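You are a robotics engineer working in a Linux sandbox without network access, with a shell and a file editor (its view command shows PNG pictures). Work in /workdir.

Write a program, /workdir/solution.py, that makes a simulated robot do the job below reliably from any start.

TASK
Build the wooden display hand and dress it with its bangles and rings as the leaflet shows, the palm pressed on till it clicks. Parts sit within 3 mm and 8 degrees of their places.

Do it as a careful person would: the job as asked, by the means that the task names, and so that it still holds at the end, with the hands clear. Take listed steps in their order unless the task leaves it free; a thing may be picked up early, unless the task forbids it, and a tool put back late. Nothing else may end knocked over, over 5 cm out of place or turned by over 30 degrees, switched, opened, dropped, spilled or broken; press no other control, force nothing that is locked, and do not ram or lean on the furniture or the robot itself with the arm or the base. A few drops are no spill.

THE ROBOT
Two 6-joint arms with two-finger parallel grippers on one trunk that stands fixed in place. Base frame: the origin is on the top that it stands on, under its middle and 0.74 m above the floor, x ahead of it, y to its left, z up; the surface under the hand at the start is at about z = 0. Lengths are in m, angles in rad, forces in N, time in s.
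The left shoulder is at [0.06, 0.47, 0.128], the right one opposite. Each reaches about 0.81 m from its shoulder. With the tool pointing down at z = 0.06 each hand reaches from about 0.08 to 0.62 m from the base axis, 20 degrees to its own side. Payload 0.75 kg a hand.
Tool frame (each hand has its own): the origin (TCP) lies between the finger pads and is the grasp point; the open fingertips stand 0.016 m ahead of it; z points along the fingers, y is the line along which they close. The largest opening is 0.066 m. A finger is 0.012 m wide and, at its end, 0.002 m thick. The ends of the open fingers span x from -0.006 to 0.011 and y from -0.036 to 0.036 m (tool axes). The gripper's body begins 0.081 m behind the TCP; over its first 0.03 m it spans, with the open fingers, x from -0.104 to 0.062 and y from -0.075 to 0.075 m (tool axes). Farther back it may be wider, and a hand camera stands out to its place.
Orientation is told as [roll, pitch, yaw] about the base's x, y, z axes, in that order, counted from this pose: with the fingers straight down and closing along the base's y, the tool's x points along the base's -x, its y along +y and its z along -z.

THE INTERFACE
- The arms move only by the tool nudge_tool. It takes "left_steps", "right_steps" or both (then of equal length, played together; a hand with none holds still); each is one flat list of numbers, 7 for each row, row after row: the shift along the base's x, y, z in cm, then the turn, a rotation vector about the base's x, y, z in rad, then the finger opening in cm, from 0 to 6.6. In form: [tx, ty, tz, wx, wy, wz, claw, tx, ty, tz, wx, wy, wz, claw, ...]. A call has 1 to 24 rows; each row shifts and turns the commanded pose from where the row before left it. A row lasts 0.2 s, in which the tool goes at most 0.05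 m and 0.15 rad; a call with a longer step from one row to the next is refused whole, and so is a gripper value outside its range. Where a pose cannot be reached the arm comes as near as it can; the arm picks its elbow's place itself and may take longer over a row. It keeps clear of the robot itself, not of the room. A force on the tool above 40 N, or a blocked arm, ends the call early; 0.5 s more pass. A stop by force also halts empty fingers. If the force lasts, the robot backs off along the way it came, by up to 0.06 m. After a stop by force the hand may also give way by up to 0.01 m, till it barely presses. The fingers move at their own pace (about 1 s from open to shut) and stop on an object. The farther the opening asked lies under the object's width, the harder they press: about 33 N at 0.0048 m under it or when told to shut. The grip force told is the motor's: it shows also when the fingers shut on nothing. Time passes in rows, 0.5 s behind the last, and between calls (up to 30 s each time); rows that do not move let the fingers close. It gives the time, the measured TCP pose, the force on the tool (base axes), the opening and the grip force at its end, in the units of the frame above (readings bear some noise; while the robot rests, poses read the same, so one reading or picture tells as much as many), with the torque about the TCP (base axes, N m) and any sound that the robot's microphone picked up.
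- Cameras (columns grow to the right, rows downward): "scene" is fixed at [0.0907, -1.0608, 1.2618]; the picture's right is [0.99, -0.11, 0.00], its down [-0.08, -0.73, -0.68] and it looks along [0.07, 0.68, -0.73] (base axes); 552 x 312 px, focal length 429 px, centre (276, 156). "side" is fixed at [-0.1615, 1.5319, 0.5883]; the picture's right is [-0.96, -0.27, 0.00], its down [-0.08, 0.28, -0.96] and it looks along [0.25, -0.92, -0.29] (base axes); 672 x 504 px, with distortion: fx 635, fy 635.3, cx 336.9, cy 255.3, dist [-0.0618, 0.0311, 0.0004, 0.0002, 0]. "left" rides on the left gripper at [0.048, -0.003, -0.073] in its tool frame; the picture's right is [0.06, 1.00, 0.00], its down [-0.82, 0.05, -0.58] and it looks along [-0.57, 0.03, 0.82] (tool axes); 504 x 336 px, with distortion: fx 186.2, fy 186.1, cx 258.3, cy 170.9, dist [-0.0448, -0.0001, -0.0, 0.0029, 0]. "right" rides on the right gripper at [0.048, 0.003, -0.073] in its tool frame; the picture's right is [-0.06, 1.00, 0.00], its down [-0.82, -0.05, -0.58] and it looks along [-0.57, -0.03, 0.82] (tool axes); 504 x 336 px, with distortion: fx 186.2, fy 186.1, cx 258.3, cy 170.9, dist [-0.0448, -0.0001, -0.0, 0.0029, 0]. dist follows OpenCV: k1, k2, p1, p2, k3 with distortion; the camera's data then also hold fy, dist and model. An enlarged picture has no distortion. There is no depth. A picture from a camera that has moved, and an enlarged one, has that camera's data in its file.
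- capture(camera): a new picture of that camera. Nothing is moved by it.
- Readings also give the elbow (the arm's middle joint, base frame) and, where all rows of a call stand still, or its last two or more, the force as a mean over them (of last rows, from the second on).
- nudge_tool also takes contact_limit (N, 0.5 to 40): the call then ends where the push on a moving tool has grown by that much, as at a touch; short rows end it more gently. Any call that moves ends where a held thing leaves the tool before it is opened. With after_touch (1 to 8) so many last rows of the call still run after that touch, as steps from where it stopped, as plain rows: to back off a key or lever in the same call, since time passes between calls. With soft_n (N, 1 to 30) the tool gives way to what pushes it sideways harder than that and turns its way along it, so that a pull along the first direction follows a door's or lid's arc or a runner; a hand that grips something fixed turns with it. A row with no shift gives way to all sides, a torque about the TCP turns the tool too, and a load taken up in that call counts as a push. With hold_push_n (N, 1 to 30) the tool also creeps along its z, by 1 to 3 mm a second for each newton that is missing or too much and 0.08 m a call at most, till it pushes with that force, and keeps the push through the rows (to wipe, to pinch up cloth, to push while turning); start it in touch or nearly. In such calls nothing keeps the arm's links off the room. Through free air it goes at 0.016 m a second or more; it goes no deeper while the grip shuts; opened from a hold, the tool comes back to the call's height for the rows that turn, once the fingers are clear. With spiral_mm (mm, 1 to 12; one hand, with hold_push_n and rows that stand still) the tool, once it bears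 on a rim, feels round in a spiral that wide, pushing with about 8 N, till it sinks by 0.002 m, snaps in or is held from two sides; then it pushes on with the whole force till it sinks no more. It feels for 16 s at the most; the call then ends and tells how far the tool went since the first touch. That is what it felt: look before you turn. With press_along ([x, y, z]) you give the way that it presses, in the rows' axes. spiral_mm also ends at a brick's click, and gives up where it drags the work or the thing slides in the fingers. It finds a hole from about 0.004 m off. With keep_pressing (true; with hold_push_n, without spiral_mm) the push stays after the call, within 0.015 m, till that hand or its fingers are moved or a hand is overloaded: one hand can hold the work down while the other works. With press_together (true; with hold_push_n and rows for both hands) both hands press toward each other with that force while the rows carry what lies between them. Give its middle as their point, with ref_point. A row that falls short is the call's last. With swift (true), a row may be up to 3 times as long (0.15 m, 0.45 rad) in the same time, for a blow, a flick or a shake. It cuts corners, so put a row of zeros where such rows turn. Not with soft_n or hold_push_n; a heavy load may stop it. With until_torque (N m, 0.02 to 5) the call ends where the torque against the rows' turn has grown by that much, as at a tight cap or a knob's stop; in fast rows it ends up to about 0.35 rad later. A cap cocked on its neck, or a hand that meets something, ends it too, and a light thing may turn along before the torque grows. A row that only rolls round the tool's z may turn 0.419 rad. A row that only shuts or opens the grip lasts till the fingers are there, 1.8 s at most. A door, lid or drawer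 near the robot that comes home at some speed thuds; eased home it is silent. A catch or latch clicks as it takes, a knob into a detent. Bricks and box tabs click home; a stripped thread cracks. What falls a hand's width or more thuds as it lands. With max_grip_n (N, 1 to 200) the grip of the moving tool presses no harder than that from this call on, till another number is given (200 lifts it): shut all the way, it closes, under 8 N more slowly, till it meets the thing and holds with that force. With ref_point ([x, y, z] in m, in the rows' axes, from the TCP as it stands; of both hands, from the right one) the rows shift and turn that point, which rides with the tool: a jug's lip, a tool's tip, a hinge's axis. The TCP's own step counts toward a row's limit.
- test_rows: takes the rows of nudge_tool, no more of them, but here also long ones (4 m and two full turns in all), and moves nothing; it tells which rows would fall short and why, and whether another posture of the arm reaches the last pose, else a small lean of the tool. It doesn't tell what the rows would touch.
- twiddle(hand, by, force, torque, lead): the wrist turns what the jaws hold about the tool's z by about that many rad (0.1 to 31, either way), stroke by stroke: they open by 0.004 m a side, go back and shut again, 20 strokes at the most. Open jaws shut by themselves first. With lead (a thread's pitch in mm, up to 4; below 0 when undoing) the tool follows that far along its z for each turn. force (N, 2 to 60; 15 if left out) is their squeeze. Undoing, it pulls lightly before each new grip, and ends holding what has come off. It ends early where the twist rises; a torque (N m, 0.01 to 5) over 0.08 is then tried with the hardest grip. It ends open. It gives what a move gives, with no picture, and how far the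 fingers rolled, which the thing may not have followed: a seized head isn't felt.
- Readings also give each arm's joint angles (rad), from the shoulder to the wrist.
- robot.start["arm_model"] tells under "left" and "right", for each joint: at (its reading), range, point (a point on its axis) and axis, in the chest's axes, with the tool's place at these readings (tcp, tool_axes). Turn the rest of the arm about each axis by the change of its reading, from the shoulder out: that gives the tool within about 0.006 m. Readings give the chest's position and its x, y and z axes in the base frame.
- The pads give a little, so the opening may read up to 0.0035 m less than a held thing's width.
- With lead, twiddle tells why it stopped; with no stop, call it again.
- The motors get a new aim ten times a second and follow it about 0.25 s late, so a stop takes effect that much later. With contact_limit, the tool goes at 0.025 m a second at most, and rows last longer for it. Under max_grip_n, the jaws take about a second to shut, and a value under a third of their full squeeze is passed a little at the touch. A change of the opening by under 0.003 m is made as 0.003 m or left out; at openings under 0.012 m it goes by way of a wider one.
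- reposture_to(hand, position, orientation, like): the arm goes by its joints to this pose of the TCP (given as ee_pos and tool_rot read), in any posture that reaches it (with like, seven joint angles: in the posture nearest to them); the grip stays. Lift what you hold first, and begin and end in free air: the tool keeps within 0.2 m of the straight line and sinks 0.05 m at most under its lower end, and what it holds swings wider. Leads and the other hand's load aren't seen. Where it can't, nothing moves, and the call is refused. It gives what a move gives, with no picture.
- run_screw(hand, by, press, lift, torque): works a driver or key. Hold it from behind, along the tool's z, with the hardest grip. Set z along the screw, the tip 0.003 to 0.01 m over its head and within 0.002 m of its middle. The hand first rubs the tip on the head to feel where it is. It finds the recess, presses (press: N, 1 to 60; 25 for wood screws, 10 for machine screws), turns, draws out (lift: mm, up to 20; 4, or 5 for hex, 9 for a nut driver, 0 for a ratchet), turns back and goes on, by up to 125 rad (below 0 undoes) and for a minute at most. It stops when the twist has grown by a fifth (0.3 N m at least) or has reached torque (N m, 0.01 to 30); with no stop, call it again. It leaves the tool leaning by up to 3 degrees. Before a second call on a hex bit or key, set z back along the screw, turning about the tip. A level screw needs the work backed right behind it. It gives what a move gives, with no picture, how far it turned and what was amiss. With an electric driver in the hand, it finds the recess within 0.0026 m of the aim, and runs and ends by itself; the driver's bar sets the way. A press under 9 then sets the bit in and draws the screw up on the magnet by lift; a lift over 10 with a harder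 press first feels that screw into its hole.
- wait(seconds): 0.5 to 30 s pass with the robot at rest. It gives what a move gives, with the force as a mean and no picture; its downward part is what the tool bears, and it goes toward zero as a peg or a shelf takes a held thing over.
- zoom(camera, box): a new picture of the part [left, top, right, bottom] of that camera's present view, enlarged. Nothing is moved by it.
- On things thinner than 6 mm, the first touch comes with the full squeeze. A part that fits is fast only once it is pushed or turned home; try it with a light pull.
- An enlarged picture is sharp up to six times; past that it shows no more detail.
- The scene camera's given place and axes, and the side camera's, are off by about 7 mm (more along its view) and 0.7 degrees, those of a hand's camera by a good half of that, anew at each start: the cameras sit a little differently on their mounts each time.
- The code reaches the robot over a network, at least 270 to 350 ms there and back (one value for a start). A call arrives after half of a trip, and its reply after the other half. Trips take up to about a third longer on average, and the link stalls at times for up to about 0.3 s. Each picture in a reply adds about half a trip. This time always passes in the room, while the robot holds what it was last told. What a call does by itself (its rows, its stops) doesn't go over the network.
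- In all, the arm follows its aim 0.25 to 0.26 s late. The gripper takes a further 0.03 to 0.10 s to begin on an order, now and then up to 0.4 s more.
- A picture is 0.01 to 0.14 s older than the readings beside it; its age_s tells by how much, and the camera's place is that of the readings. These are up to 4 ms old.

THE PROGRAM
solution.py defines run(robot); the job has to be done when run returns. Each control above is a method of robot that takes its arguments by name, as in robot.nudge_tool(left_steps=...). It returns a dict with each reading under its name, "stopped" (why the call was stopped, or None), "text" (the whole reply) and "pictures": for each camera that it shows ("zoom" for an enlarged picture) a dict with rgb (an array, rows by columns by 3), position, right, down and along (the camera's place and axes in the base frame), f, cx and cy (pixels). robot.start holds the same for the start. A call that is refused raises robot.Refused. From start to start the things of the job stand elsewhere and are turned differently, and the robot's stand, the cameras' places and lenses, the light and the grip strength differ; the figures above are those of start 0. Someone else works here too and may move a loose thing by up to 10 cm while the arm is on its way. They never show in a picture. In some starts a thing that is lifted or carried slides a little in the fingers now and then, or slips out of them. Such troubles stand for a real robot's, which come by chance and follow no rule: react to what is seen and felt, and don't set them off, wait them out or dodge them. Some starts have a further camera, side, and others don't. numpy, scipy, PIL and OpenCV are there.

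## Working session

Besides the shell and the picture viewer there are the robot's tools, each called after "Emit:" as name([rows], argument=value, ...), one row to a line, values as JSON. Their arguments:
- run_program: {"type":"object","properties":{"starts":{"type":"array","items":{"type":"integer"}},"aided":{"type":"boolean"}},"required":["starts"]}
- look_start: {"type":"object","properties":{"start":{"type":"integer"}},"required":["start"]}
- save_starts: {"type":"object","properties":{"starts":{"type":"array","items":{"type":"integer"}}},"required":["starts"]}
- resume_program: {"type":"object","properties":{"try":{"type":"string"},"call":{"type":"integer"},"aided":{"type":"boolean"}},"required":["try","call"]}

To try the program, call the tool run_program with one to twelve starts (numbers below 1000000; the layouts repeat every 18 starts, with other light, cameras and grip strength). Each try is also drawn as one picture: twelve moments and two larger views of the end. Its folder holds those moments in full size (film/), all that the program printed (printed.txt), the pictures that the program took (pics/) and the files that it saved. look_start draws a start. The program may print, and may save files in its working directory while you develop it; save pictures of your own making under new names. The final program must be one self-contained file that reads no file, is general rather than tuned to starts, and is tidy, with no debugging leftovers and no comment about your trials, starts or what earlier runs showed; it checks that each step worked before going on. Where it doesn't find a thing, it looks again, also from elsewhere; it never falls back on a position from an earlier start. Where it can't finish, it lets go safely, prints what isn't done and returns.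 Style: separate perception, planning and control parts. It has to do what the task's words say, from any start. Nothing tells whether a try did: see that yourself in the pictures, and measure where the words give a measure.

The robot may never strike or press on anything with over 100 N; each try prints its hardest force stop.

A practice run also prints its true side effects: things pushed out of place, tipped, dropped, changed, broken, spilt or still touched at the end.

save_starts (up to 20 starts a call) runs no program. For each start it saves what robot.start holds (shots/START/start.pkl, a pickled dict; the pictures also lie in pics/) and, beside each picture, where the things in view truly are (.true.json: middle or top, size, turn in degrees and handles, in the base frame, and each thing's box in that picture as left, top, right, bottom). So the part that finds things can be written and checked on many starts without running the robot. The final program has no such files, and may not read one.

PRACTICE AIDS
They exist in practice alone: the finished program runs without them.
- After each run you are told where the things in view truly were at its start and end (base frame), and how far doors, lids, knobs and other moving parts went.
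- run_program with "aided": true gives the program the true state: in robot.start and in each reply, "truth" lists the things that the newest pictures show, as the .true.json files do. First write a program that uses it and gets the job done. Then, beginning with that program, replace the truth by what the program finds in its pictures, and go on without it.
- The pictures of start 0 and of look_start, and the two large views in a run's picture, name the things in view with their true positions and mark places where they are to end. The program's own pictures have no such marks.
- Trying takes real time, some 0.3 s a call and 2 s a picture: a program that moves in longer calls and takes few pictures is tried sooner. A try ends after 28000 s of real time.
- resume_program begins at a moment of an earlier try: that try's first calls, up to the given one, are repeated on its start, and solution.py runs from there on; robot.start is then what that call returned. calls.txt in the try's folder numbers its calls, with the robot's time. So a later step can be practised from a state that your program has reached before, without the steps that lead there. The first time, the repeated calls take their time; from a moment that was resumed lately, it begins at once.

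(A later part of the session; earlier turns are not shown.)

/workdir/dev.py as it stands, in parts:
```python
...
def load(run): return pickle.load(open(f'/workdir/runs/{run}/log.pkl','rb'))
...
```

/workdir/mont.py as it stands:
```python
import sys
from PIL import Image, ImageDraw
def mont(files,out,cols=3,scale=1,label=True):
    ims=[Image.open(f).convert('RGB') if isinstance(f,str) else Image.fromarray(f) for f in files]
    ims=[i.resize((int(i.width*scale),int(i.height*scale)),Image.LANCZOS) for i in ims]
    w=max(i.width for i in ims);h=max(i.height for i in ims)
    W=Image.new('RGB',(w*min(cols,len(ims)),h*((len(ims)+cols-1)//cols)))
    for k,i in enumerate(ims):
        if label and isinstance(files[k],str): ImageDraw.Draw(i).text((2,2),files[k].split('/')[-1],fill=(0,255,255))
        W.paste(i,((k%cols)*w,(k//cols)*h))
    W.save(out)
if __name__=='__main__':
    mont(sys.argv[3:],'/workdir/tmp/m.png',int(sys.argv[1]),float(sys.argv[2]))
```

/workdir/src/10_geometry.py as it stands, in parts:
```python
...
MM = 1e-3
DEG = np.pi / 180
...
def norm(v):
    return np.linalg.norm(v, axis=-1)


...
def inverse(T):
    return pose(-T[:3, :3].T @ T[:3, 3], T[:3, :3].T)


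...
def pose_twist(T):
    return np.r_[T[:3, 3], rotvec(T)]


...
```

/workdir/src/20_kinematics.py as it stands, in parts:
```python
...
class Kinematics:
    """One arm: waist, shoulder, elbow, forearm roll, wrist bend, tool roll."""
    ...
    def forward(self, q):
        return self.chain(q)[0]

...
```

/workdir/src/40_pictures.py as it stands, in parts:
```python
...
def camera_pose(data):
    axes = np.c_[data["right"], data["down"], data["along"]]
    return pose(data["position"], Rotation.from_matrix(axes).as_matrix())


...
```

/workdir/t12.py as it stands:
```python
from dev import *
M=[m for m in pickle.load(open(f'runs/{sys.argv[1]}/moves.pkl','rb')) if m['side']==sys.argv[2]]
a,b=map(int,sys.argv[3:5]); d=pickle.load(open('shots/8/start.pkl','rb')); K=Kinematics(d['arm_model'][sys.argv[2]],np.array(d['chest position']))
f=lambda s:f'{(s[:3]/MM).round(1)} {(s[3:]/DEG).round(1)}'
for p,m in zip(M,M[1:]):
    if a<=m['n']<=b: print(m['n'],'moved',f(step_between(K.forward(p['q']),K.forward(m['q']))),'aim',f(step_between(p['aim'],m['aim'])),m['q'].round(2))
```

View /workdir/runs/012_start8/film.png

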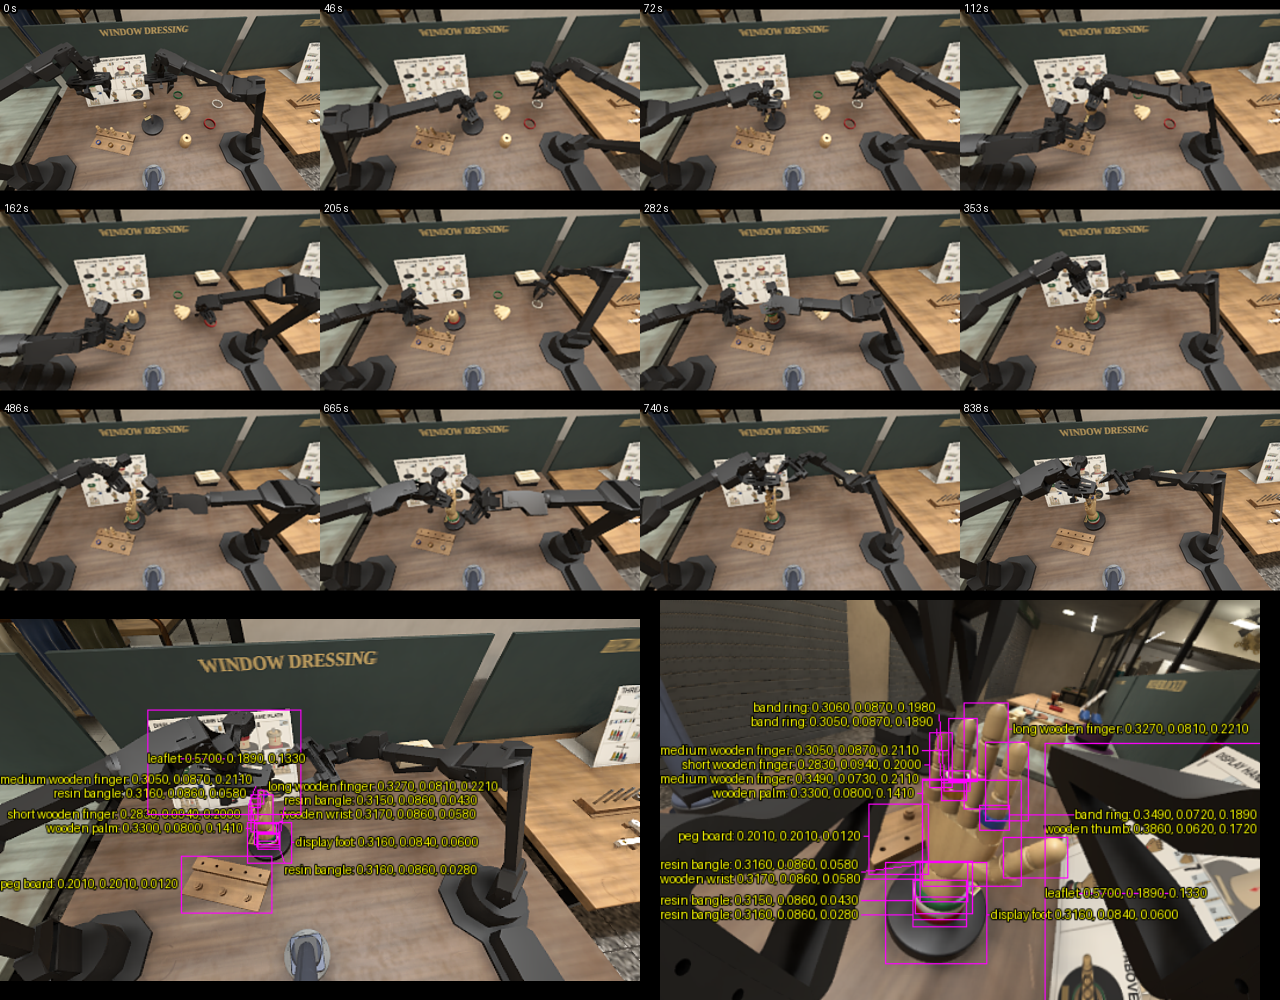

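```bash
cd /workdir; grep -nE "=====|TRUE|PRESS|REPLY|STATE|OFFSET" runs/012_start8/printed.txt | cut -c1-200
```

```text
53:===== foot
78:TRUE [([0.316, 0.083, 0.06], 163.0, 0)]
79:===== wrist
80:STATE 40
100:  OFFSET wrist before [ -3.3  -1.5 123.8] now [ -7.3  -3.6 128.5] tilt [ 0.4 -0.2] entry 100
106:  OFFSET wrist before [ -2.4  -0.5 107.8] now [ -2.5   0.6 107.4] tilt [-0.1  0.5] entry 100
115:  OFFSET wrist before [ 1.2 -2.5 97.2] now [ 0.1 -1.3 96.6] tilt [-0.2 -0.3] entry 100
121:  OFFSET wrist before [ 1.1  0.2 73. ] now [ 0.2  2.  72.3] tilt [ 0.2 -0.4] entry 100
127:  OFFSET wrist before [ 1.1  0.2 45.3] now [ 0.1  1.6 44. ] tilt [-0.1 -0.3] entry 100
133:  OFFSET wrist before [ 1.5  0.1 18.2] now [ 0.1  1.3 17. ] tilt [-0.4 -0.1] entry 100
139:  OFFSET wrist before [ 1.3 -1.5  1.5] now [0.1 0.  1.5] tilt [-0.2 -0.4] entry 100
145:  OFFSET wrist before [ 1.1 -1.7  1.5] now [-0.2 -0.   1.3] tilt [ 0.1 -0.3] entry 100
151:  OFFSET wrist before [ 1.2 -2.2  1.6] now [-0.1 -1.   1.1] tilt [0.3 0.1] entry 100
156:TRUE [([0.316, 0.084, 0.058], 119.0, 0)] [([0.316, 0.083, 0.06], 163.0, 0)] offset [-0.  -1.3  1. ]
157:===== red bangle
158:STATE 87
184:  OFFSET red bangle before [ -0.2  -0.6 100.1] now [ -0.4  -2.1 100.6] tilt [-0.2  0.4] entry 75
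192:  OFFSET red bangle before [-0.3  0.4 78.5] now [-1.2  0.7 77.7] tilt [ 0.2 -0.4] entry 75
202:  OFFSET red bangle before [ 0.4  0.9 69.8] now [-0.7  1.4 68.8] tilt [ 0.2 -0.8] entry 75
210:  OFFSET red bangle before [ 1.4  0.9 51.4] now [ 0.4  1.8 50.6] tilt [ 0.4 -0.2] entry 75
215:TRUE [([0.316, 0.085, 0.028], 6.0, 0), ([0.368, -0.48, 0.008], -122.0, 0), ([0.49, -0.232, 0.008], -73.0, 0)] [([0.316, 0.083, 0.06], 163.0, 0)] offset [ 0.2 -0.1  0.2]
216:===== white bangle
217:STATE 123
240:  OFFSET white bangle before [ 1.3  1.5 90.6] now [ 2.4  0.2 89.9] tilt [0.8 4.9] entry 60
248:  OFFSET white bangle before [ 1.   1.7 66.5] now [ 0.4  1.1 66.3] tilt [-0.2 -0.4] entry 60
257:  OFFSET white bangle before [-1.6  1.9 49. ] now [-2.1  2.3 48.8] tilt [ 1.  -1.5] entry 60
265:  OFFSET white bangle before [-0.2  0.3 39.9] now [-0.9  0.9 39.7] tilt [-0.2  0.1] entry 60
270:TRUE [([0.316, 0.085, 0.028], 6.0, 0), ([0.315, 0.085, 0.043], 142.0, 0), ([0.49, -0.232, 0.008], -73.0, 0)] [([0.316, 0.083, 0.06], 163.0, 0)] offset [ 1.2  0.6 -0.1]
271:===== green bangle
272:STATE 154
296:  OFFSET green bangle before [ 3.1  0.8 77.3] now [ 3.1  0.8 76.5] tilt [-0.2  0.6] entry 45
304:  OFFSET green bangle before [ 1.1 -1.5 54.4] now [ 0.  -1.4 53.5] tilt [-0.4  0.4] entry 45
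320:  OFFSET green bangle before [-0.8  2.7 41.9] now [-1.4  3.4 41.4] tilt [ 0.4 -0.9] entry 45
328:  OFFSET green bangle before [ 0.2 -0.1 22.8] now [-0.6  0.8 22.2] tilt [ 0.4 -0.2] entry 45
333:TRUE [([0.316, 0.086, 0.028], 6.0, 0), ([0.315, 0.086, 0.043], 143.0, 0), ([0.316, 0.087, 0.058], -123.0, 0)] [([0.316, 0.084, 0.06], 163.0, 0)] offset [ 0.7 -0.1 -0.3]
334:===== palm
335:STATE 193
354:  OFFSET palm before [ 0.9  0.7 45.4] now [-2.4 -2.  40.4] tilt [-0.7 -0.7] entry 25
360:  OFFSET palm before [-1.4 -0.9 29. ] now [-3.4 -1.2 28. ] tilt [ 0.3 -0.3] entry 25
367:  OFFSET palm before [-0.  -0.8 20.5] now [-0.7 -0.4 19.4] tilt [-0.2 -0.4] entry 25
372:  OFFSET palm before [-1.  -0.7  1.2] now [-1.  -0.5  0.3] tilt [-0.5  0.5] entry 25
376:TRUE [([0.33, 0.08, 0.143], 162.0, 0)] [([0.316, 0.084, 0.06], 163.0, 0)] offset [-0.5 -0.8  1.2]
388:  [234] REPLY None ['heard: snap']
392:PRESS True
393:===== thumb
394:STATE 236
414:  OFFSET thumb before [ 1.3 -2.4 43.8] now [ 0.7 -2.4 46.4] tilt [-0.5 -0.9] entry 13
420:  OFFSET thumb before [ 0.3 -1.8 21.1] now [-0.1 -0.3 20.7] tilt [ 0.1 -0.6] entry 13
433:  OFFSET thumb before [-0.1 -0.5 13.2] now [-1.2  0.6 12.5] tilt [ 0.3 -1. ] entry 13
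439:  OFFSET thumb before [ 0.8 -0.6 21.4] now [ 0.6  0.5 21.7] tilt [0.2 0.2] entry 13
447:  OFFSET thumb before [ 0.3 -0.5 12.6] now [-0.6  1.  12.2] tilt [-0.6 -0.5] entry 13
453:  OFFSET thumb before [ 1.3 -0.5 19.5] now [ 0.7  0.  19.8] tilt [0.  0.2] entry 13
461:  OFFSET thumb before [ 0.7  0.9 13.2] now [-0.5 -0.4 11. ] tilt [-0.7 -0.6] entry 13
467:  OFFSET thumb before [ 1.8  0.9 19.9] now [ 0.9  1.8 20.9] tilt [0.8 0.7] entry 13
476:  OFFSET thumb before [ 0.5 -1.   4.7] now [-0.3  0.5  4.1] tilt [-1.1 -0.6] entry 13
482:  OFFSET thumb before [ 0.5 -0.1  0.7] now [ 0.   0.9 -0.2] tilt [0.  0.1] entry 13
487:TRUE [([0.386, 0.062, 0.172], -109.0, 28)] [([0.316, 0.084, 0.06], 163.0, 0)] offset [-0.7  0.7  0.1]
488:===== index
489:STATE 297
509:  OFFSET index before [ 2.   3.1 41.3] now [ 0.5  4.6 43.9] tilt [-0.3  0.8] entry 13
515:  OFFSET index before [-0.3  3.  18.8] now [ 0.1  3.7 19.1] tilt [0.  0.1] entry 13
525:  OFFSET index before [-1.6  0.2 12.4] now [-0.5  0.5 12.5] tilt [-1.3  0.8] entry 13
531:  OFFSET index before [-1.3 -0.8 19.9] now [-0.7 -0.7 20.6] tilt [-0.2  0.1] entry 13
539:  OFFSET index before [ 0.5  1.  13.7] now [ 0.7  2.  13.5] tilt [-0.9  0.2] entry 13
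545:  OFFSET index before [ 0.7  0.5 18.6] now [ 0.9  0.7 19.2] tilt [-0.5  0.1] entry 13
552:  OFFSET index before [-0.9 -0.6  6.7] now [-0.1 -0.   6.3] tilt [-1.4  1.1] entry 13
558:  OFFSET index before [-0.6 -0.9  0. ] now [-0.3  0.2  0.4] tilt [-0.  -0.1] entry 13
563:TRUE [([0.349, 0.074, 0.211], -89.0, 0), ([0.234, 0.19, 0.056], -110.0, 0), ([0.205, 0.109, 0.049], -110.0, 0), ([0.248, 0.231, 0.041], -110.0, 0)] [([0.316, 0.084, 0.06], 163.0, 0)] offset [-0.2 
564:===== middle
565:STATE 345
589:  OFFSET middle before [-1.3  2.6 42.4] now [-2.7  3.5 44.2] tilt [-0.7 -0.2] entry 13
595:  OFFSET middle before [ 0.3  0.7 20.4] now [ 0.8  1.4 20.9] tilt [0.  0.3] entry 13
603:  OFFSET middle before [-1.1  1.2 13.2] now [-0.1  1.6 13.3] tilt [-1.1  1.4] entry 13
609:  OFFSET middle before [-0.4 -0.4 20. ] now [ 0.1  0.  20.4] tilt [ 0.3 -0. ] entry 13
623:  OFFSET middle before [-3.1  1.6 13.8] now [-3.1  2.7 13.3] tilt [-0.1  0.2] entry 13
629:  OFFSET middle before [ 0.3 -1.  16.3] now [ 0.7 -0.1 17.1] tilt [-0.4  0.3] entry 13
635:  OFFSET middle before [-0.  -0.9  4.4] now [ 0.  -0.1  4.1] tilt [-1.4  1.4] entry 13
641:  OFFSET middle before [-0.1 -0.6  0.1] now [-0.1  0.2  0.2] tilt [0.3 0.1] entry 13
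646:TRUE [([0.349, 0.074, 0.211], -89.0, 0), ([0.327, 0.081, 0.221], -62.0, 0), ([0.205, 0.109, 0.049], -110.0, 0), ([0.248, 0.231, 0.041], -110.0, 0)] [([0.316, 0.084, 0.06], 163.0, 0)] offset [ 0.5 
647:===== third
648:STATE 400
669:  OFFSET third before [-0.4 -0.1 43.6] now [-2.3 -1.8 43.8] tilt [-1.5  1.5] entry 13
675:  OFFSET third before [-0.  -0.4 19.4] now [ 0.7  0.4 19.9] tilt [-0.3  0.1] entry 13
684:  OFFSET third before [-0.4 -0.2  5. ] now [0.  0.2 4.3] tilt [-1.9  2.3] entry 13
690:  OFFSET third before [-0.5 -0.3 -0.3] now [0.2 0.2 0.5] tilt [-0.1  0.2] entry 13
695:TRUE [([0.349, 0.074, 0.211], -89.0, 0), ([0.327, 0.081, 0.221], -62.0, 0), ([0.305, 0.088, 0.211], -138.0, 0), ([0.248, 0.231, 0.041], -110.0, 0)] [([0.316, 0.084, 0.06], 163.0, 0)] offset [0.2 0
696:===== little
697:STATE 432
719:  OFFSET little before [ 0.4  2.9 43.2] now [-0.4  3.1 45. ] tilt [-2.   0.1] entry 13
727:  OFFSET little before [ 0.9  2.4 21.9] now [ 0.9  2.8 22.3] tilt [ 0.8 -0.6] entry 13
741:  OFFSET little before [-1.1  1.  13.1] now [-0.6  1.2 12.9] tilt [-0.8  0.6] entry 13
749:  OFFSET little before [-1.3 -1.6 18.9] now [-0.7 -1.6 19.4] tilt [-0.4  0.1] entry 13
763:  OFFSET little before [-0.7 -0.6 10.3] now [-0.1 -0.   7. ] tilt [-2.5  1.9] entry 13
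770:  OFFSET little before [-0.2 -0.4 -0.4] now [ 0.4  0.1 -0.8] tilt [ 0.7 -0.2] entry 13
775:TRUE [([0.349, 0.074, 0.211], -89.0, 0), ([0.327, 0.081, 0.221], -62.0, 0), ([0.305, 0.087, 0.211], -138.0, 0), ([0.283, 0.094, 0.2], -47.0, 0)] [([0.316, 0.084, 0.06], 163.0, 0)] offset [0.6 0.5 
776:===== gold ring
777:STATE 479
799:  OFFSET gold ring before [ 2.3 -2.8 98.5] now [ 2.  -1.8 99.1] tilt [ 0.1 -1.9] entry 66
806:  OFFSET gold ring before [ 2.4 -1.1 74.1] now [ 2.3 -2.  75.1] tilt [-0.8 -0.2] entry 66
814:  OFFSET gold ring before [ 0.5  1.4 58. ] now [ 0.8  1.9 55.4] tilt [1.  0.9] entry 66
821:  OFFSET gold ring before [ 0.7  0.3 29.8] now [ 0.8 -0.1 30.9] tilt [ 1.1 -1.6] entry 66
828:  OFFSET gold ring before [ 0.9 -0.6  4.2] now [1.6 0.  4. ] tilt [-1.  -0.8] entry 66
833:TRUE [([0.178, 0.21, 0.023], -110.0, 0), ([0.155, 0.144, 0.023], -110.0, 0), ([0.349, 0.072, 0.189], -29.0, 0)] [([0.316, 0.084, 0.06], 163.0, 0)] offset [-0.8 -1.4 -1.7]
834:===== silver ring
835:STATE 513
856:  OFFSET silver ring before [-2.8  0.2 96.3] now [-2.6  0.6 96.1] tilt [ 1.4 -0.6] entry 66
863:  OFFSET silver ring before [ 0.5 -0.6 73.9] now [ 1.  -0.5 74.4] tilt [-0.1 -0. ] entry 66
873:  OFFSET silver ring before [ 1.1  1.9 59.3] now [ 0.9  2.1 58.7] tilt [-0.3  1.5] entry 66
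881:  OFFSET silver ring before [-0.3  1.  34.2] now [-0.  -0.7 34.6] tilt [1.  0.3] entry 66
889:  OFFSET silver ring before [-0.5 -0.2  6.9] now [-0.1 -0.6  7.3] tilt [-0.9 -1.9] entry 66
897:  OFFSET silver ring before [-1.  -0.1  5.7] now [ 0.3 -1.2  5. ] tilt [-0.3 -0.1] entry 66
902:TRUE [([0.305, 0.087, 0.189], -118.0, 0), ([0.155, 0.143, 0.023], -110.0, 0), ([0.349, 0.072, 0.189], -29.0, 0)] [([0.316, 0.084, 0.06], 163.0, 0)] offset [ 1.4 -1.3  2.5]
903:===== blue ring
904:STATE 551
922:  OFFSET blue ring before [-1.8 -1.1 87.9] now [-3.5  4.4 85.6] tilt [ 0.  -0.6] entry 57
929:  OFFSET blue ring before [ 0.7 -0.  65.7] now [ 0.7  0.4 65.5] tilt [-0.9  0. ] entry 57
938:  OFFSET blue ring before [ 0.3  1.4 51.3] now [ 0.8  1.4 51.8] tilt [0.7 2.3] entry 57
945:  OFFSET blue ring before [ 1.7  0.4 27.5] now [ 1.3 -0.  27.5] tilt [0.  0.9] entry 57
953:  OFFSET blue ring before [-0.1  0.8  5.9] now [0.3 0.9 5.4] tilt [-0.5  0.3] entry 57
958:TRUE [([0.305, 0.087, 0.189], -118.0, 0), ([0.306, 0.087, 0.198], -4.0, 0), ([0.349, 0.072, 0.189], -29.0, 0)] [([0.316, 0.084, 0.06], 163.0, 0)] offset [-0.5 -0.3  0.8]
```

```bash
cd /workdir && sed -n 100,152p runs/012_start8/printed.txt | cut -c1-170; ls runs/012_start8/pics | head -8; sed -n 1,12p runs/012_start8/calls.txt | cut -c1-200
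```

```text
  OFFSET wrist before [ -3.3  -1.5 123.8] now [ -7.3  -3.6 128.5] tilt [ 0.4 -0.2] entry 100
  [58] 106s r fit.line rows 5 F [ 8.8 17.4  3.1] lead [  3 -45  -1  -2  -6   3] op 54.6/33
    [59] l foot: NO sup 1.00 sh 0.12 sur 0.3 d [-0.1  0.1  0.1] -> [323.1  81.5  -0. ] [  0.    0.  162.4]
    [59] l wrist: ok sup 0.97 sh 0.79 sur 0.7 d [-0.1  0.2 -0.1] -> [23.4 -0.2 49.6] [ -58.  -140.    15.2]
    [60] r foot: ok sup 1.00 sh 0.26 sur 0.7 d [ 0.1  0.5 -0.4] -> [323.1  81.5  -0. ] [  0.    0.  162.4]
    [60] r wrist: ok sup 0.97 sh 1.00 sur 1.3 d [ 0.1 -0.1  0.3] -> [23.4 -0.2 49.4] [ -58.6 -140.    15.1]
  OFFSET wrist before [ -2.4  -0.5 107.8] now [ -2.5   0.6 107.4] tilt [-0.1  0.5] entry 100
  [61] 108s r fit.dip.settle rows 2 F [2.7 3.8 3.1] lead [ 4  2 -8 -3 -5  2] op 54.6/33
  [62] 109s r fit.dip.settle rows 2 F [-1.4 -5.4  0. ] lead [  4   1 -10  -4  -9   0] op 54.6/33
  [63] 110s r fit.dip.settle rows 2 F [ -8.9 -13.6  -5.4] lead [  4  -1 -17  -5  -8   0] op 54.6/32
  [64] 112s r fit.dip rows 5 F [-5.3 -8.2  1.3] lead [  3   1  -8 -10  -8   9] op 54.6/32
    [65] l foot: NO sup 1.00 sh 0.07 sur 0.4 d [-0.  -0.2 -0.1] -> [323.2  81.3  -0. ] [  0.    0.  162.4]
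    [65] l wrist: ok sup 0.97 sh 0.79 sur 2.5 d [-1.9 -1.2 -0.5] -> [23.7 -1.1 49.4] [ -57.7 -139.6   14.6]
    [66] r foot: ok sup 1.00 sh 0.26 sur 0.9 d [-0.6  0.1 -0.4] -> [323.6  80.9  -0. ] [  0.1  -0.  162.3]
    [66] r wrist: ok sup 0.97 sh 1.00 sur 2.3 d [0.8 0.5 0.2] -> [23.5 -0.3 49.3] [ -58.3 -139.7   14.9]
  OFFSET wrist before [ 1.2 -2.5 97.2] now [ 0.1 -1.3 96.6] tilt [-0.2 -0.3] entry 100
  [67] 116s r fit.line rows 8 F [ 8.1 18.1  0.9] lead [  3 -41  -2 -15 -10  10] op 54.6/33
    [68] l foot: ok sup 1.00 sh 0.18 sur 0.8 d [-0.3 -0.1  0.2] -> [324.3  80.5  -0. ] [  0.    0.1 162.3]
    [68] l wrist: ok sup 0.98 sh 0.79 sur 1.7 d [-1.8 -0.5 -0.5] -> [23.9 -0.8 49.2] [ -57.3 -139.5   14.7]
    [69] r foot: ok sup 1.00 sh 0.22 sur 1.0 d [-0.5  0.4 -0.5] -> [324.5  80.4  -0. ] [  0.    0.1 162.2]
    [69] r wrist: ok sup 0.99 sh 1.00 sur 1.9 d [0.6 0.1 0.3] -> [23.7 -0.4 49.2] [ -57.4 -139.7   14.7]
  OFFSET wrist before [ 1.1  0.2 73. ] now [ 0.2  2.  72.3] tilt [ 0.2 -0.4] entry 100
  [70] 119s r fit.line rows 8 F [1.5 4.2 3.2] lead [-2 -1 -7 -6 -2  6] op 54.6/32
    [71] l foot: ok sup 0.85 sh 0.25 sur 0.8 d [ 0.2 -0.  -0.2] -> [324.5  80.2  -0.1] [  0.    0.1 162.3]
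    [71] l wrist: ok sup 0.99 sh 0.77 sur 1.1 d [-1.1 -0.2 -0.5] -> [24.  -0.7 49.1] [ -56.9 -139.6   14.5]
    [72] r foot: ok sup 1.00 sh 0.19 sur 0.6 d [ 0.1  0.3 -0.2] -> [324.5  80.2  -0.1] [  0.1   0.1 162.3]
    [72] r wrist: ok sup 0.99 sh 1.00 sur 1.9 d [ 0.5 -0.1  0.1] -> [23.7 -0.4 49.2] [ -57.  -139.8   14.6]
  OFFSET wrist before [ 1.1  0.2 45.3] now [ 0.1  1.6 44. ] tilt [-0.1 -0.3] entry 100
  [73] 123s r fit.line rows 8 F [0.5 3.1 3.7] lead [  0  -3   0  -8 -10   5] op 54.6/33
    [74] l foot: ok sup 0.94 sh 0.38 sur 1.5 d [0.6 0.  0.3] -> [324.2  80.3  -0. ] [  0.1  -0.  162.3]
    [74] l wrist: ok sup 1.00 sh 0.75 sur 1.2 d [-1.1 -0.1 -0.2] -> [24.  -0.7 49.1] [ -56.2 -139.9   14.2]
    [75] r foot: ok sup 1.00 sh 0.29 sur 1.4 d [-0.1  0.7 -0.1] -> [324.1  80.3  -0. ] [ -0.    0.  162.3]
    [75] r wrist: ok sup 1.00 sh 0.91 sur 2.6 d [ 0.6 -0.2  0.1] -> [23.8 -0.5 49.1] [ -56.1 -140.2   14.2]
  OFFSET wrist before [ 1.5  0.1 18.2] now [ 0.1  1.3 17. ] tilt [-0.4 -0.1] entry 100
  [76] 126s r fit.line rows 8 F [ 1.   4.2 11.2] lead [  1   1   6 -10 -13   0] op 54.6/32
    [77] l foot: ok sup 0.92 sh 0.46 sur 0.6 d [ 0.1 -0.1  0. ] -> [324.1  80.3  -0. ] [ -0.   -0.  162.3]
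    [77] l wrist: ok sup 1.00 sh 0.73 sur 1.7 d [-1.5  0.1 -0.1] -> [24.4 -1.  48.6] [ -55.5 -139.5   14. ]
    [78] r foot: ok sup 1.00 sh 0.35 sur 1.1 d [-0.2  0.6 -0.2] -> [324.   80.2  -0.1] [ -0.1  -0.  162.3]
    [78] r wrist: ok sup 0.99 sh 0.91 sur 3.0 d [ 0.7 -0.1  0. ] -> [24.2 -0.6 48.7] [ -55.4 -139.9   14.1]
  OFFSET wrist before [ 1.3 -1.5  1.5] now [0.1 0.  1.5] tilt [-0.2 -0.4] entry 100
  [79] 129s r fit.line rows 3 F [ 2.1  1.9 13.6] lead [  5   8   3 -12 -10  10] op 54.6/32
    [80] l foot: ok sup 0.96 sh 0.46 sur 0.5 d [ 0.2 -0.1  0. ] -> [324.   80.3  -0.1] [ -0.1  -0.  162.2]
    [80] l wrist: ok sup 1.00 sh 0.73 sur 1.9 d [-1.5  0.3 -0.1] -> [25.  -1.1 48.2] [ -54.4 -139.    13.8]
    [81] r foot: ok sup 1.00 sh 0.34 sur 1.2 d [-0.4  0.5 -0.5] -> [324.   80.2  -0.1] [ -0.1  -0.1 162.2]
    [81] r wrist: ok sup 0.99 sh 0.91 sur 3.2 d [ 0.8 -0.1  0.1] -> [24.7 -0.8 48.4] [ -54.5 -139.3   13.9]
  OFFSET wrist before [ 1.1 -1.7  1.5] now [-0.2 -0.   1.3] tilt [ 0.1 -0.3] entry 100
  [82] 132s r fit.line rows 3 F [ 1.5 -0.2 14.7] lead [  5  11   7   4 -12  -4] op 54.6/33
    [83] l foot: ok sup 0.95 sh 0.47 sur 0.8 d [0.1 0.  0.1] -> [324.   80.3  -0.1] [ -0.2  -0.  162.1]
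    [83] l wrist: ok sup 0.99 sh 0.74 sur 1.4 d [-1.1  0.  -0.3] -> [25.2 -1.3 48.2] [ -53.6 -139.    13.5]
    [84] r foot: ok sup 1.00 sh 0.34 sur 1.1 d [-0.   0.5 -0.2] -> [323.9  80.1  -0.1] [ -0.2  -0.1 162.1]
    [84] r wrist: ok sup 0.97 sh 0.91 sur 2.9 d [ 0.7 -0.1  0.1] -> [24.9 -0.8 48.3] [ -54.1 -139.2   13.8]
  OFFSET wrist before [ 1.2 -2.2  1.6] now [-0.1 -1.   1.1] tilt [0.3 0.1] entry 100
  [85] 135s r fit.let_go.grip rows 1 F [-0.3 -1.1  0.3] lead [ 5 11  5  3 -9 -3] op 62.4/0
000_left.json
000_left.png
000_right.json
000_right.png
000_scene.json
000_scene.png
000_side.json
000_side.png
1 1.4 s nudge_tool
2 4.9 s nudge_tool
3 6.3 s nudge_tool
4 9.2 s nudge_tool
5 12.8 s nudge_tool
6 13.2 s capture
7 17.3 s nudge_tool
8 17.7 s capture
9 21.2 s nudge_tool
10 21.5 s capture
11 25.5 s nudge_tool
12 25.8 s capture
```

```bash
cd /workdir && ls runs/012_start8/pics | sed -n 9,60p | tr '\n' ' '; cat runs/012_start8/pics/$(ls runs/012_start8/pics | grep json | sed -n 25p); cat > t13.py <<'E'
from dev import *
import re
run=sys.argv[1]
M=pickle.load(open(f'runs/{run}/moves.pkl','rb')); d=pickle.load(open('shots/8/start.pkl','rb'))
K={s:Kinematics(d['arm_model'][s],np.array(d['chest position'])) for s in('left','right')}
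calls=[l.split() for l in open(f'runs/{run}/calls.txt')]
pc=[int(c[0]) for c in calls if c[3] in('capture','zoom')]
files=sorted(f for f in glob.glob(f'runs/{run}/pics/*.json') if '/000_' not in f)
print(len(pc),len(files))
for n,f in list(zip(pc,files))[:60]:
    j=json.load(open(f)); C=camera_pose(j)
    for s in K:
        m=[m for m in M if m['n']<n and m['side']==s][-1]; T=K[s].forward(m['q'])
        if norm(T[:3,3]-C[:3,3])<0.1: 
            t=pose_twist(inverse(T)@C); print(n,s,m['n'],(t[:3]/MM).round(1),(t[3:]/DEG).round(2))
E
python3 t13.py 012_start8
```

```text
008_left.json 008_left.png 010_left.json 010_left.png 013_left.json 013_left.png 015_right.json 015_right.png 018_right.json 018_right.png 020_right.json 020_right.png 023_zoom.json 023_zoom.png 025_zoom.json 025_zoom.png 045_zoom.json 045_zoom.png 050_zoom.json 050_zoom.png 052_zoom.json 052_zoom.png 055_zoom.json 055_zoom.png 065_zoom.json 065_zoom.png 070_zoom.json 070_zoom.png 071_zoom.json 071_zoom.png 074_zoom.json 074_zoom.png 075_zoom.json 075_zoom.png 081_zoom.json 081_zoom.png 082_zoom.json 082_zoom.png 084_zoom.json 084_zoom.png 085_zoom.json 085_zoom.png 088_zoom.json 088_zoom.png 089_zoom.json 089_zoom.png 091_zoom.json 091_zoom.png 092_zoom.json 092_zoom.png 095_zoom.json 095_zoom.png {"position": [0.2934, 0.0019, 0.1846], "right": [-0.9459, 0.321, 0.0468], "down": [0.1783, 0.394, 0.9016], "along": [0.271, 0.8613, -0.4299], "f": 223.7, "cx": 246.7, "cy": 230.4, "age_s": 0.135}217 217
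6 left 5 [ 48.1  -3.5 -72.7] [-28.09 -26.48  83.63]
8 left 7 [ 48.9  -2.7 -72.5] [-28.11 -26.47  83.73]
10 left 9 [ 48.9  -3.5 -72.4] [-28.09 -26.52  83.57]
12 right 11 [ 47.9   2.5 -73. ] [-26.79 -28.53  90.2 ]
14 right 13 [ 47.1   2.7 -73. ] [-26.78 -28.56  90.26]
16 right 15 [ 47.6   2.3 -72.7] [-26.9  -28.47  90.22]
18 left 17 [ 48.7  -3.4 -72.6] [-28.05 -26.51  83.62]
20 left 19 [ 48.8  -3.5 -72.6] [-28.07 -26.47  83.64]
36 left 35 [ 48.7  -2.3 -73.2] [-28.04 -26.37  83.53]
40 left 39 [ 48.5  -2.6 -72.9] [-28.01 -26.54  83.63]
42 right 41 [ 47.3   2.6 -72.4] [-26.72 -28.54  90.17]
44 right 43 [ 47.8   2.2 -72.5] [-26.83 -28.52  90.24]
52 right 51 [ 47.6   2.2 -72.7] [-26.85 -28.46  90.2 ]
56 left 55 [ 49.   -2.9 -73.3] [-28.08 -26.46  83.57]
57 right 54 [ 46.9   1.9 -73. ] [-26.88 -28.64  90.22]
59 left 55 [ 49.4  -2.9 -73.2] [-28.05 -26.46  83.66]
60 right 58 [ 48.1   2.3 -72.8] [-26.89 -28.49  90.22]
65 left 55 [ 50.   -2.8 -73. ] [-27.98 -26.48  83.84]
66 right 64 [ 48.1   2.2 -72.6] [-26.86 -28.53  90.17]
68 left 55 [ 50.3  -2.9 -72.8] [-27.95 -26.49  83.91]
69 right 67 [ 48.2   2.1 -72.6] [-26.9  -28.48  90.23]
71 left 55 [ 50.9  -3.  -72.7] [-27.92 -26.49  83.97]
72 right 70 [ 48.2   2.2 -72.5] [-26.81 -28.45  90.24]
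74 left 55 [ 51.1  -3.1 -72.6] [-27.91 -26.5   84.01]
75 right 73 [ 48.4   2.  -72.4] [-26.91 -28.49  90.16]
77 left 55 [ 51.2  -3.1 -72.5] [-27.9  -26.5   84.05]
78 right 76 [ 47.9   2.  -73.1] [-26.89 -28.52  90.17]
80 left 55 [ 51.4  -3.2 -72.5] [-27.89 -26.51  84.07]
81 right 79 [ 48.    1.7 -72.8] [-26.8  -28.51  90.23]
83 left 55 [ 51.4  -3.3 -72.2] [-27.9  -26.52  84.08]
84 right 82 [ 48.2   1.9 -72.9] [-26.96 -28.52  90.17]
87 left 55 [ 51.5  -3.3 -72.1] [-27.9  -26.53  84.11]
90 right 89 [ 47.5   3.6 -72.4] [-26.9  -28.63  90.21]
92 right 91 [ 47.6   3.6 -72.7] [-26.81 -28.49  90.22]
104 right 103 [ 47.7   3.6 -72.8] [-26.86 -28.52  90.25]
108 left 107 [ 48.3  -3.6 -72.8] [-28.05 -26.54  83.62]
109 right 106 [ 48.9   3.  -70.7] [-26.66 -28.41  90.24]
111 left 107 [ 48.9  -3.6 -72.6] [-27.96 -26.47  83.59]
112 right 110 [ 48.2   2.3 -72.3] [-26.82 -28.51  90.27]
116 left 107 [ 49.8  -4.  -72.2] [-27.85 -26.4   83.58]
117 right 115 [ 48.    2.4 -72.3] [-26.76 -28.41  90.24]
119 left 107 [ 50.1  -4.1 -72.1] [-27.79 -26.38  83.57]
120 right 118 [ 48.    2.4 -72.7] [-26.83 -28.49  90.21]
123 left 107 [ 50.4  -4.1 -71.7] [-27.73 -26.34  83.53]
125 right 124 [ 48.5   2.3 -73.1] [-26.91 -28.48  90.31]
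127 right 126 [ 48.3   2.3 -72.7] [-26.89 -28.58  90.21]
137 right 136 [ 48.2   2.4 -73.1] [-26.83 -28.42  90.24]
140 left 139 [ 48.5  -3.3 -73.5] [-28.01 -26.56  83.61]
141 right 138 [ 47.6   2.5 -72.8] [-26.89 -28.53  90.18]
143 left 139 [ 47.6  -3.3 -73.8] [-28.15 -26.69  83.62]
144 right 142 [ 46.7   2.8 -72.3] [-26.81 -28.46  90.23]
147 left 139 [ 46.9  -3.3 -74. ] [-28.24 -26.82  83.68]
148 right 146 [ 47.1   2.7 -72.3] [-26.77 -28.54  90.21]
150 left 139 [ 46.5  -3.4 -74.3] [-28.3  -26.87  83.7 ]
151 right 149 [ 47.4   2.3 -72.7] [-26.83 -28.57  90.21]
154 left 139 [ 46.1  -3.7 -74.6] [-28.38 -26.96  83.76]
156 right 155 [ 47.8   2.2 -72.6] [-26.84 -28.44  90.22]
158 right 157 [ 47.4   2.3 -72.4] [-26.74 -28.56  90.2 ]
169 right 168 [ 47.5   2.2 -72.8] [-26.87 -28.49  90.21]
172 left 171 [ 49.   -3.1 -73.3] [-28.09 -26.51  83.59]
```

```bash
cd /workdir && python3 t12.py 012_start8 right 58 86; sed -n 414,482p runs/012_start8/printed.txt | cut -c1-150
```

```text
58 moved [ -4.1  -2.5 -20.3] [0.5 0.2 1.8] aim [-8.9 -4.9 -1.6] [ 2.  -0.5  1.8] [ 1.09  0.55  1.02  0.13  1.07 -0.23]
61 moved [-2.  -0.7 -4.7] [-0.3  0.4 -0.4] aim [ -0.6   3.1 -30.2] [-2.4  1.4 -0.3] [ 1.09  0.55  1.03  0.13  1.06 -0.22]
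62 moved [ 0.2 -0.2 -1.2] [-0.1  0.  -0.1] aim [0.9 0.5 0.4] [ 0.2 -0.3 -0. ] [ 1.09  0.55  1.03  0.13  1.06 -0.22]
63 moved [0.3 1.4 0.2] [ 0.3 -0.1 -0. ] aim [1.1 2.1 4.5] [ 0.7 -0.4 -0. ] [ 1.09  0.55  1.03  0.13  1.06 -0.22]
64 moved [-0.3  2.6 -4.9] [-0.2  0.2  0.5] aim [ 0.4  0.7 -9.8] [-0.8  0.4  0. ] [ 1.1   0.57  1.02  0.13  1.06 -0.23]
67 moved [ -1.2  -2.8 -24.2] [ 0.2 -0.4  0.1] aim [-2.  -4.8 -1.2] [ 2.  -1.6  0.2] [ 1.1   0.56  1.12  0.14  0.96 -0.24]
70 moved [  0.5   0.2 -27.7] [0.4 0.3 0.2] aim [  2.4   0.8 -50.3] [-1.6  1.7  0.1] [ 1.09  0.57  1.19  0.16  0.88 -0.27]
73 moved [ -0.1   0.3 -26.7] [0.1 0.2 0.1] aim [ -0.6   0.4 -27.9] [0.1 0.  0.3] [ 1.09  0.6   1.24  0.18  0.81 -0.29]
76 moved [  0.2   1.4 -16.4] [ 0.3 -0.1  0.6] aim [ -0.8   0.4 -20.8] [-0.1 -0.2  0.9] [ 1.09  0.62  1.26  0.19  0.76 -0.32]
79 moved [ 0.1 -0.2 -0.2] [ 0.9 -0.3  0.6] aim [-1.7  0.4 -3.7] [0.6 0.1 0.4] [ 1.09  0.61  1.28  0.21  0.73 -0.35]
82 moved [ 0.   0.6 -0.3] [ 0.5 -0.3  0.3] aim [-2.2  0.9 -2.7] [0.6 0.2 0.6] [ 1.09  0.61  1.29  0.22  0.72 -0.36]
85 moved [ 0.1 -0.  -0. ] [ 0.1 -0.   0. ] aim [0. 0. 0.] [0. 0. 0.] [ 1.09  0.61  1.29  0.22  0.72 -0.36]
86 moved [ -6.6 -28.1  50. ] [0.3 0.2 0.3] aim [ -2.6 -29.3  79.2] [ 2.5 -1.7 -0.1] [ 1.07  0.46  1.38  0.23  0.78 -0.38]
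  OFFSET thumb before [ 1.3 -2.4 43.8] now [ 0.7 -2.4 46.4] tilt [-0.5 -0.9] entry 13
  [254] 398s r fit.line rows 6 F [13.4 13.8  3.8] lead [  2 -53  19   7 -15  -7] op 17.4/33
    [255] l palm: ok sup 0.86 sh 0.27 sur 1.3 d [-0.3 -0.4 -0.1] -> [-0.5 -0.6 96.6] [-0.1  0.1  0.2]
    [255] l thumb: ok sup 0.96 sh 0.61 sur 1.1 d [ 0.4  1.  -0.5] -> [21.9 -0.1 30.6] [160.4 -19.  -66.5]
    [256] r palm: ok sup 0.98 sh 0.55 sur 1.2 d [-0.3  0.7 -0.7] -> [-0.5 -0.5 96.7] [-0.   0.1  0.2]
    [256] r thumb: ok sup 0.90 sh 0.87 sur 1.3 d [-0.1 -0.3  0.4] -> [21.8  0.1 30.3] [160.5 -18.5 -66.5]
  OFFSET thumb before [ 0.3 -1.8 21.1] now [-0.1 -0.3 20.7] tilt [ 0.1 -0.6] entry 13
  [257] 401s r fit.dip.settle rows 2 F [11.6 13.4  2.4] lead [  1 -51  15   5  -8  -3] op 17.4/33
  [258] 402s r fit.dip.settle rows 2 F [10.6 12.9  2.7] lead [  1 -50  14   5  -7  -3] op 17.4/33
  [259] 403s r fit.dip.settle rows 2 F [10.4 10.8  2.3] lead [  1 -49  13   5  -7  -3] op 17.4/33
  [260] 404s r fit.dip.settle rows 2 F [ 9.  11.   1.6] lead [  1 -48  12   5  -7  -6] op 17.4/33
  [261] 406s r fit.dip.settle rows 2 F [4.2 5.4 0.2] lead [  2 -48  12  -1 -15  -1] op 17.4/33
  [262] 407s r fit.dip.settle rows 2 F [4.6 6.5 0.3] lead [  1 -47  12  -4 -14  -1] op 17.4/33
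  [263] 408s r fit.dip.settle rows 2 F [ 9.  10.8  1.7] lead [  2 -46   9   0  -7  -4] op 17.4/33
  [264] 410s r fit.dip rows 5 F [-5.3 -5.9  2.6] lead [ 1  2  5 -3 -1 -2] op 17.4/33
    [265] l palm: ok sup 0.84 sh 0.24 sur 0.8 d [ 0.1 -0.1  0. ] -> [-0.4 -0.4 96.7] [-0.1  0.1  0.2]
    [265] l thumb: ok sup 0.96 sh 0.64 sur 0.5 d [ 0.  -0.1 -0.2] -> [21.9  0.1 30.4] [160.5 -19.1 -66.2]
    [266] r palm: ok sup 0.96 sh 0.51 sur 0.5 d [ 0.2 -0.1  0. ] -> [-0.4 -0.5 96.7] [-0.1  0.1  0.2]
    [266] r thumb: ok sup 0.90 sh 0.86 sur 0.5 d [ 0.1  0.2 -0. ] -> [21.9 -0.1 30.5] [160.5 -19.4 -66.4]
  OFFSET thumb before [-0.1 -0.5 13.2] now [-1.2  0.6 12.5] tilt [ 0.3 -1. ] entry 13
  [267] 413s r fit.line rows 4 F [ 6.   6.9 -1.4] lead [ -2 -49   7   5 -12  -1] op 17.4/32
    [268] l palm: ok sup 0.91 sh 0.27 sur 0.5 d [-0.1 -0.1  0. ] -> [-0.4 -0.6 96.7] [-0.2  0.1  0.2]
    [268] l thumb: ok sup 1.00 sh 0.59 sur 0.9 d [ 0.  -0.3  0.2] -> [21.9  0.  30.4] [160.7 -19.6 -66.7]
    [269] r palm: ok sup 0.99 sh 0.57 sur 0.5 d [-0.   0.2  0. ] -> [-0.4 -0.6 96.7] [-0.1  0.1  0.2]
    [269] r thumb: ok sup 0.88 sh 0.87 sur 0.9 d [-0.1  0.   0. ] -> [21.9  0.  30.4] [160.7 -18.9 -66.4]
  OFFSET thumb before [ 0.8 -0.6 21.4] now [ 0.6  0.5 21.7] tilt [0.2 0.2] entry 13
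  [270] 415s r fit.dip.settle rows 2 F [2.3 2.  4.8] lead [ 4 -9 13  0 -9 -1] op 17.4/33
  [271] 416s r fit.dip.settle rows 2 F [-1.2 -1.4  2.7] lead [  4 -12  16  -1 -12  -1] op 17.4/33
  [272] 418s r fit.dip rows 5 F [-3.5 -4.2  6.3] lead [  3   0  15  -3 -10  -6] op 17.4/33
    [273] l palm: ok sup 0.90 sh 0.24 sur 0.6 d [-0.  -0.1  0. ] -> [-0.4 -0.6 96.7] [-0.2  0.1  0.3]
    [273] l thumb: ok sup 0.96 sh 0.61 sur 0.4 d [ 0.2 -0.2 -0.1] -> [22.   0.1 30.3] [160.7 -19.  -66.5]
    [274] r palm: ok sup 0.99 sh 0.50 sur 0.3 d [ 0.2 -0.   0.1] -> [-0.4 -0.6 96.7] [-0.2  0.1  0.3]
    [274] r thumb: ok sup 0.91 sh 0.87 sur 0.8 d [0.  0.2 0.2] -> [21.9 -0.  30.2] [160.8 -18.7 -66.5]
  OFFSET thumb before [ 0.3 -0.5 12.6] now [-0.6  1.  12.2] tilt [-0.6 -0.5] entry 13
  [275] 421s r fit.line rows 4 F [-1.5 -0.5 -4.9] lead [ -3 -52   6   7 -10 -10] op 17.4/33
    [276] l palm: ok sup 0.91 sh 0.27 sur 0.7 d [ 0.1 -0.2 -0.1] -> [-0.4 -0.7 96.7] [-0.2  0.1  0.3]
    [276] l thumb: ok sup 0.94 sh 0.63 sur 1.1 d [-0.4 -0.   0. ] -> [21.8 -0.1 30.4] [161.4 -18.7 -66.8]
    [277] r palm: ok sup 0.94 sh 0.55 sur 0.6 d [ 0.3 -0.1  0.2] -> [-0.3 -0.7 96.7] [-0.2  0.1  0.3]
    [277] r thumb: ok sup 0.92 sh 0.86 sur 1.2 d [-0. -0. -0.] -> [21.8 -0.  30.5] [161.2 -17.9 -66.3]
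  OFFSET thumb before [ 1.3 -0.5 19.5] now [ 0.7  0.  19.8] tilt [0.  0.2] entry 13
  [278] 423s r fit.dip.settle rows 2 F [0.4 2.9 3.8] lead [  3 -12  20   1  -9  -4] op 17.4/33
  [279] 425s r fit.dip.settle rows 2 F [2.5 1.5 4. ] lead [ 3 -9 13 -1 -4 -4] op 17.4/34
  [280] 426s r fit.dip rows 5 F [-1.9 -5.9  6.4] lead [ 3  6  9 -3 -1 -7] op 17.4/33
    [281] l palm: ok sup 0.89 sh 0.25 sur 0.5 d [-0.1 -0.1 -0. ] -> [-0.3 -0.7 96.7] [-0.3  0.1  0.3]
    [281] l thumb: ok sup 0.96 sh 0.64 sur 2.7 d [-1.1  0.2 -1.2] -> [21.7 -0.  31.5] [161.1 -18.3 -66.7]
    [282] r palm: ok sup 0.99 sh 0.52 sur 1.4 d [ 0.2 -0.1 -0.6] -> [-0.3 -0.7 96.7] [-0.2  0.1  0.3]
    [282] r thumb: ok sup 0.93 sh 0.82 sur 1.6 d [0.1 0.1 0.3] -> [21.5 -0.1 31.5] [160.8 -18.2 -66.3]
  OFFSET thumb before [ 0.7  0.9 13.2] now [-0.5 -0.4 11. ] tilt [-0.7 -0.6] entry 13
  [283] 429s r fit.line rows 4 F [ 1.5  2.8 -3.8] lead [ -2 -49   4  -2  -7  -4] op 17.4/33
    [284] l palm: ok sup 0.91 sh 0.28 sur 0.4 d [-0.  -0.1  0. ] -> [-0.3 -0.6 96.7] [-0.3  0.1  0.3]
    [284] l thumb: ok sup 0.99 sh 0.60 sur 2.4 d [ 0.3 -0.2  0.8] -> [21.4 -0.2 31.2] [162.1 -18.2 -65.4]
    [285] r palm: ok sup 0.95 sh 0.56 sur 0.7 d [0.1 0.2 0.2] -> [-0.3 -0.7 96.7] [-0.2  0.1  0.3]
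    [285] r thumb: ok sup 0.91 sh 0.88 sur 0.8 d [ 0.  -0.1  0.2] -> [21.4 -0.1 31. ] [162.1 -18.  -65.1]
  OFFSET thumb before [ 1.8  0.9 19.9] now [ 0.9  1.8 20.9] tilt [0.8 0.7] entry 13
  [286] 432s r fit.dip.settle rows 2 F [-5.4 -6.6 -0.5] lead [  3  -9   5   2 -12  -1] op 17.4/33
  [287] 433s r fit.dip.settle rows 2 F [3.3 2.3 4. ] lead [ 4 -8 11 -2 -5  2] op 17.4/34
  [288] 434s r fit.dip.settle rows 2 F [ 0.7 -1.2  2.3] lead [ 3 -9 12  6 -5 -2] op 17.4/33
  [289] 436s r fit.dip rows 5 F [-8.5 -8.1 -0.4] lead [  0 -10  12  -7  -7  -7] op 17.4/33
    [290] l palm: ok sup 0.85 sh 0.21 sur 0.7 d [0.1 0.2 0.2] -> [-0.3 -0.6 96.7] [-0.3  0.1  0.3]
    [290] l thumb: ok sup 0.90 sh 0.52 sur 0.9 d [ 0.6 -0.2 -0.3] -> [21.7 -0.1 30.7] [161.7 -18.4 -65.5]
    [291] r palm: ok sup 1.00 sh 0.46 sur 0.9 d [ 0.3  0.2 -0.3] -> [-0.3 -0.6 96.7] [-0.2  0.1  0.3]
    [291] r thumb: ok sup 0.92 sh 0.77 sur 0.9 d [-0.1  0.2  0.1] -> [21.6 -0.2 30.8] [161.7 -18.7 -65.4]
  OFFSET thumb before [ 0.5 -1.   4.7] now [-0.3  0.5  4.1] tilt [-1.1 -0.6] entry 13
  [292] 439s r fit.line rows 4 F [10.4 13.2  2.5] lead [  2 -49  18   0 -14  -5] op 17.4/33
    [293] l palm: ok sup 0.89 sh 0.20 sur 0.6 d [ 0.1 -0.   0. ] -> [-0.3 -0.7 96.7] [-0.3  0.   0.3]
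    [293] l thumb: ok sup 0.91 sh 0.50 sur 0.7 d [-0.3 -0.3  0.1] -> [21.5 -0.1 30.9] [162.  -17.8 -65.7]
    [294] r palm: ok sup 0.98 sh 0.43 sur 0.7 d [ 0.3 -0.   0.1] -> [-0.2 -0.7 96.7] [-0.2  0.1  0.3]
    [294] r thumb: ok sup 0.87 sh 0.76 sur 2.5 d [ 0.5 -0.  -0.4] -> [22.2 -0.  30.9] [161.5 -17.8 -65.2]
  OFFSET thumb before [ 0.5 -0.1  0.7] now [ 0.   0.9 -0.2] tilt [0.  0.1] entry 13
```

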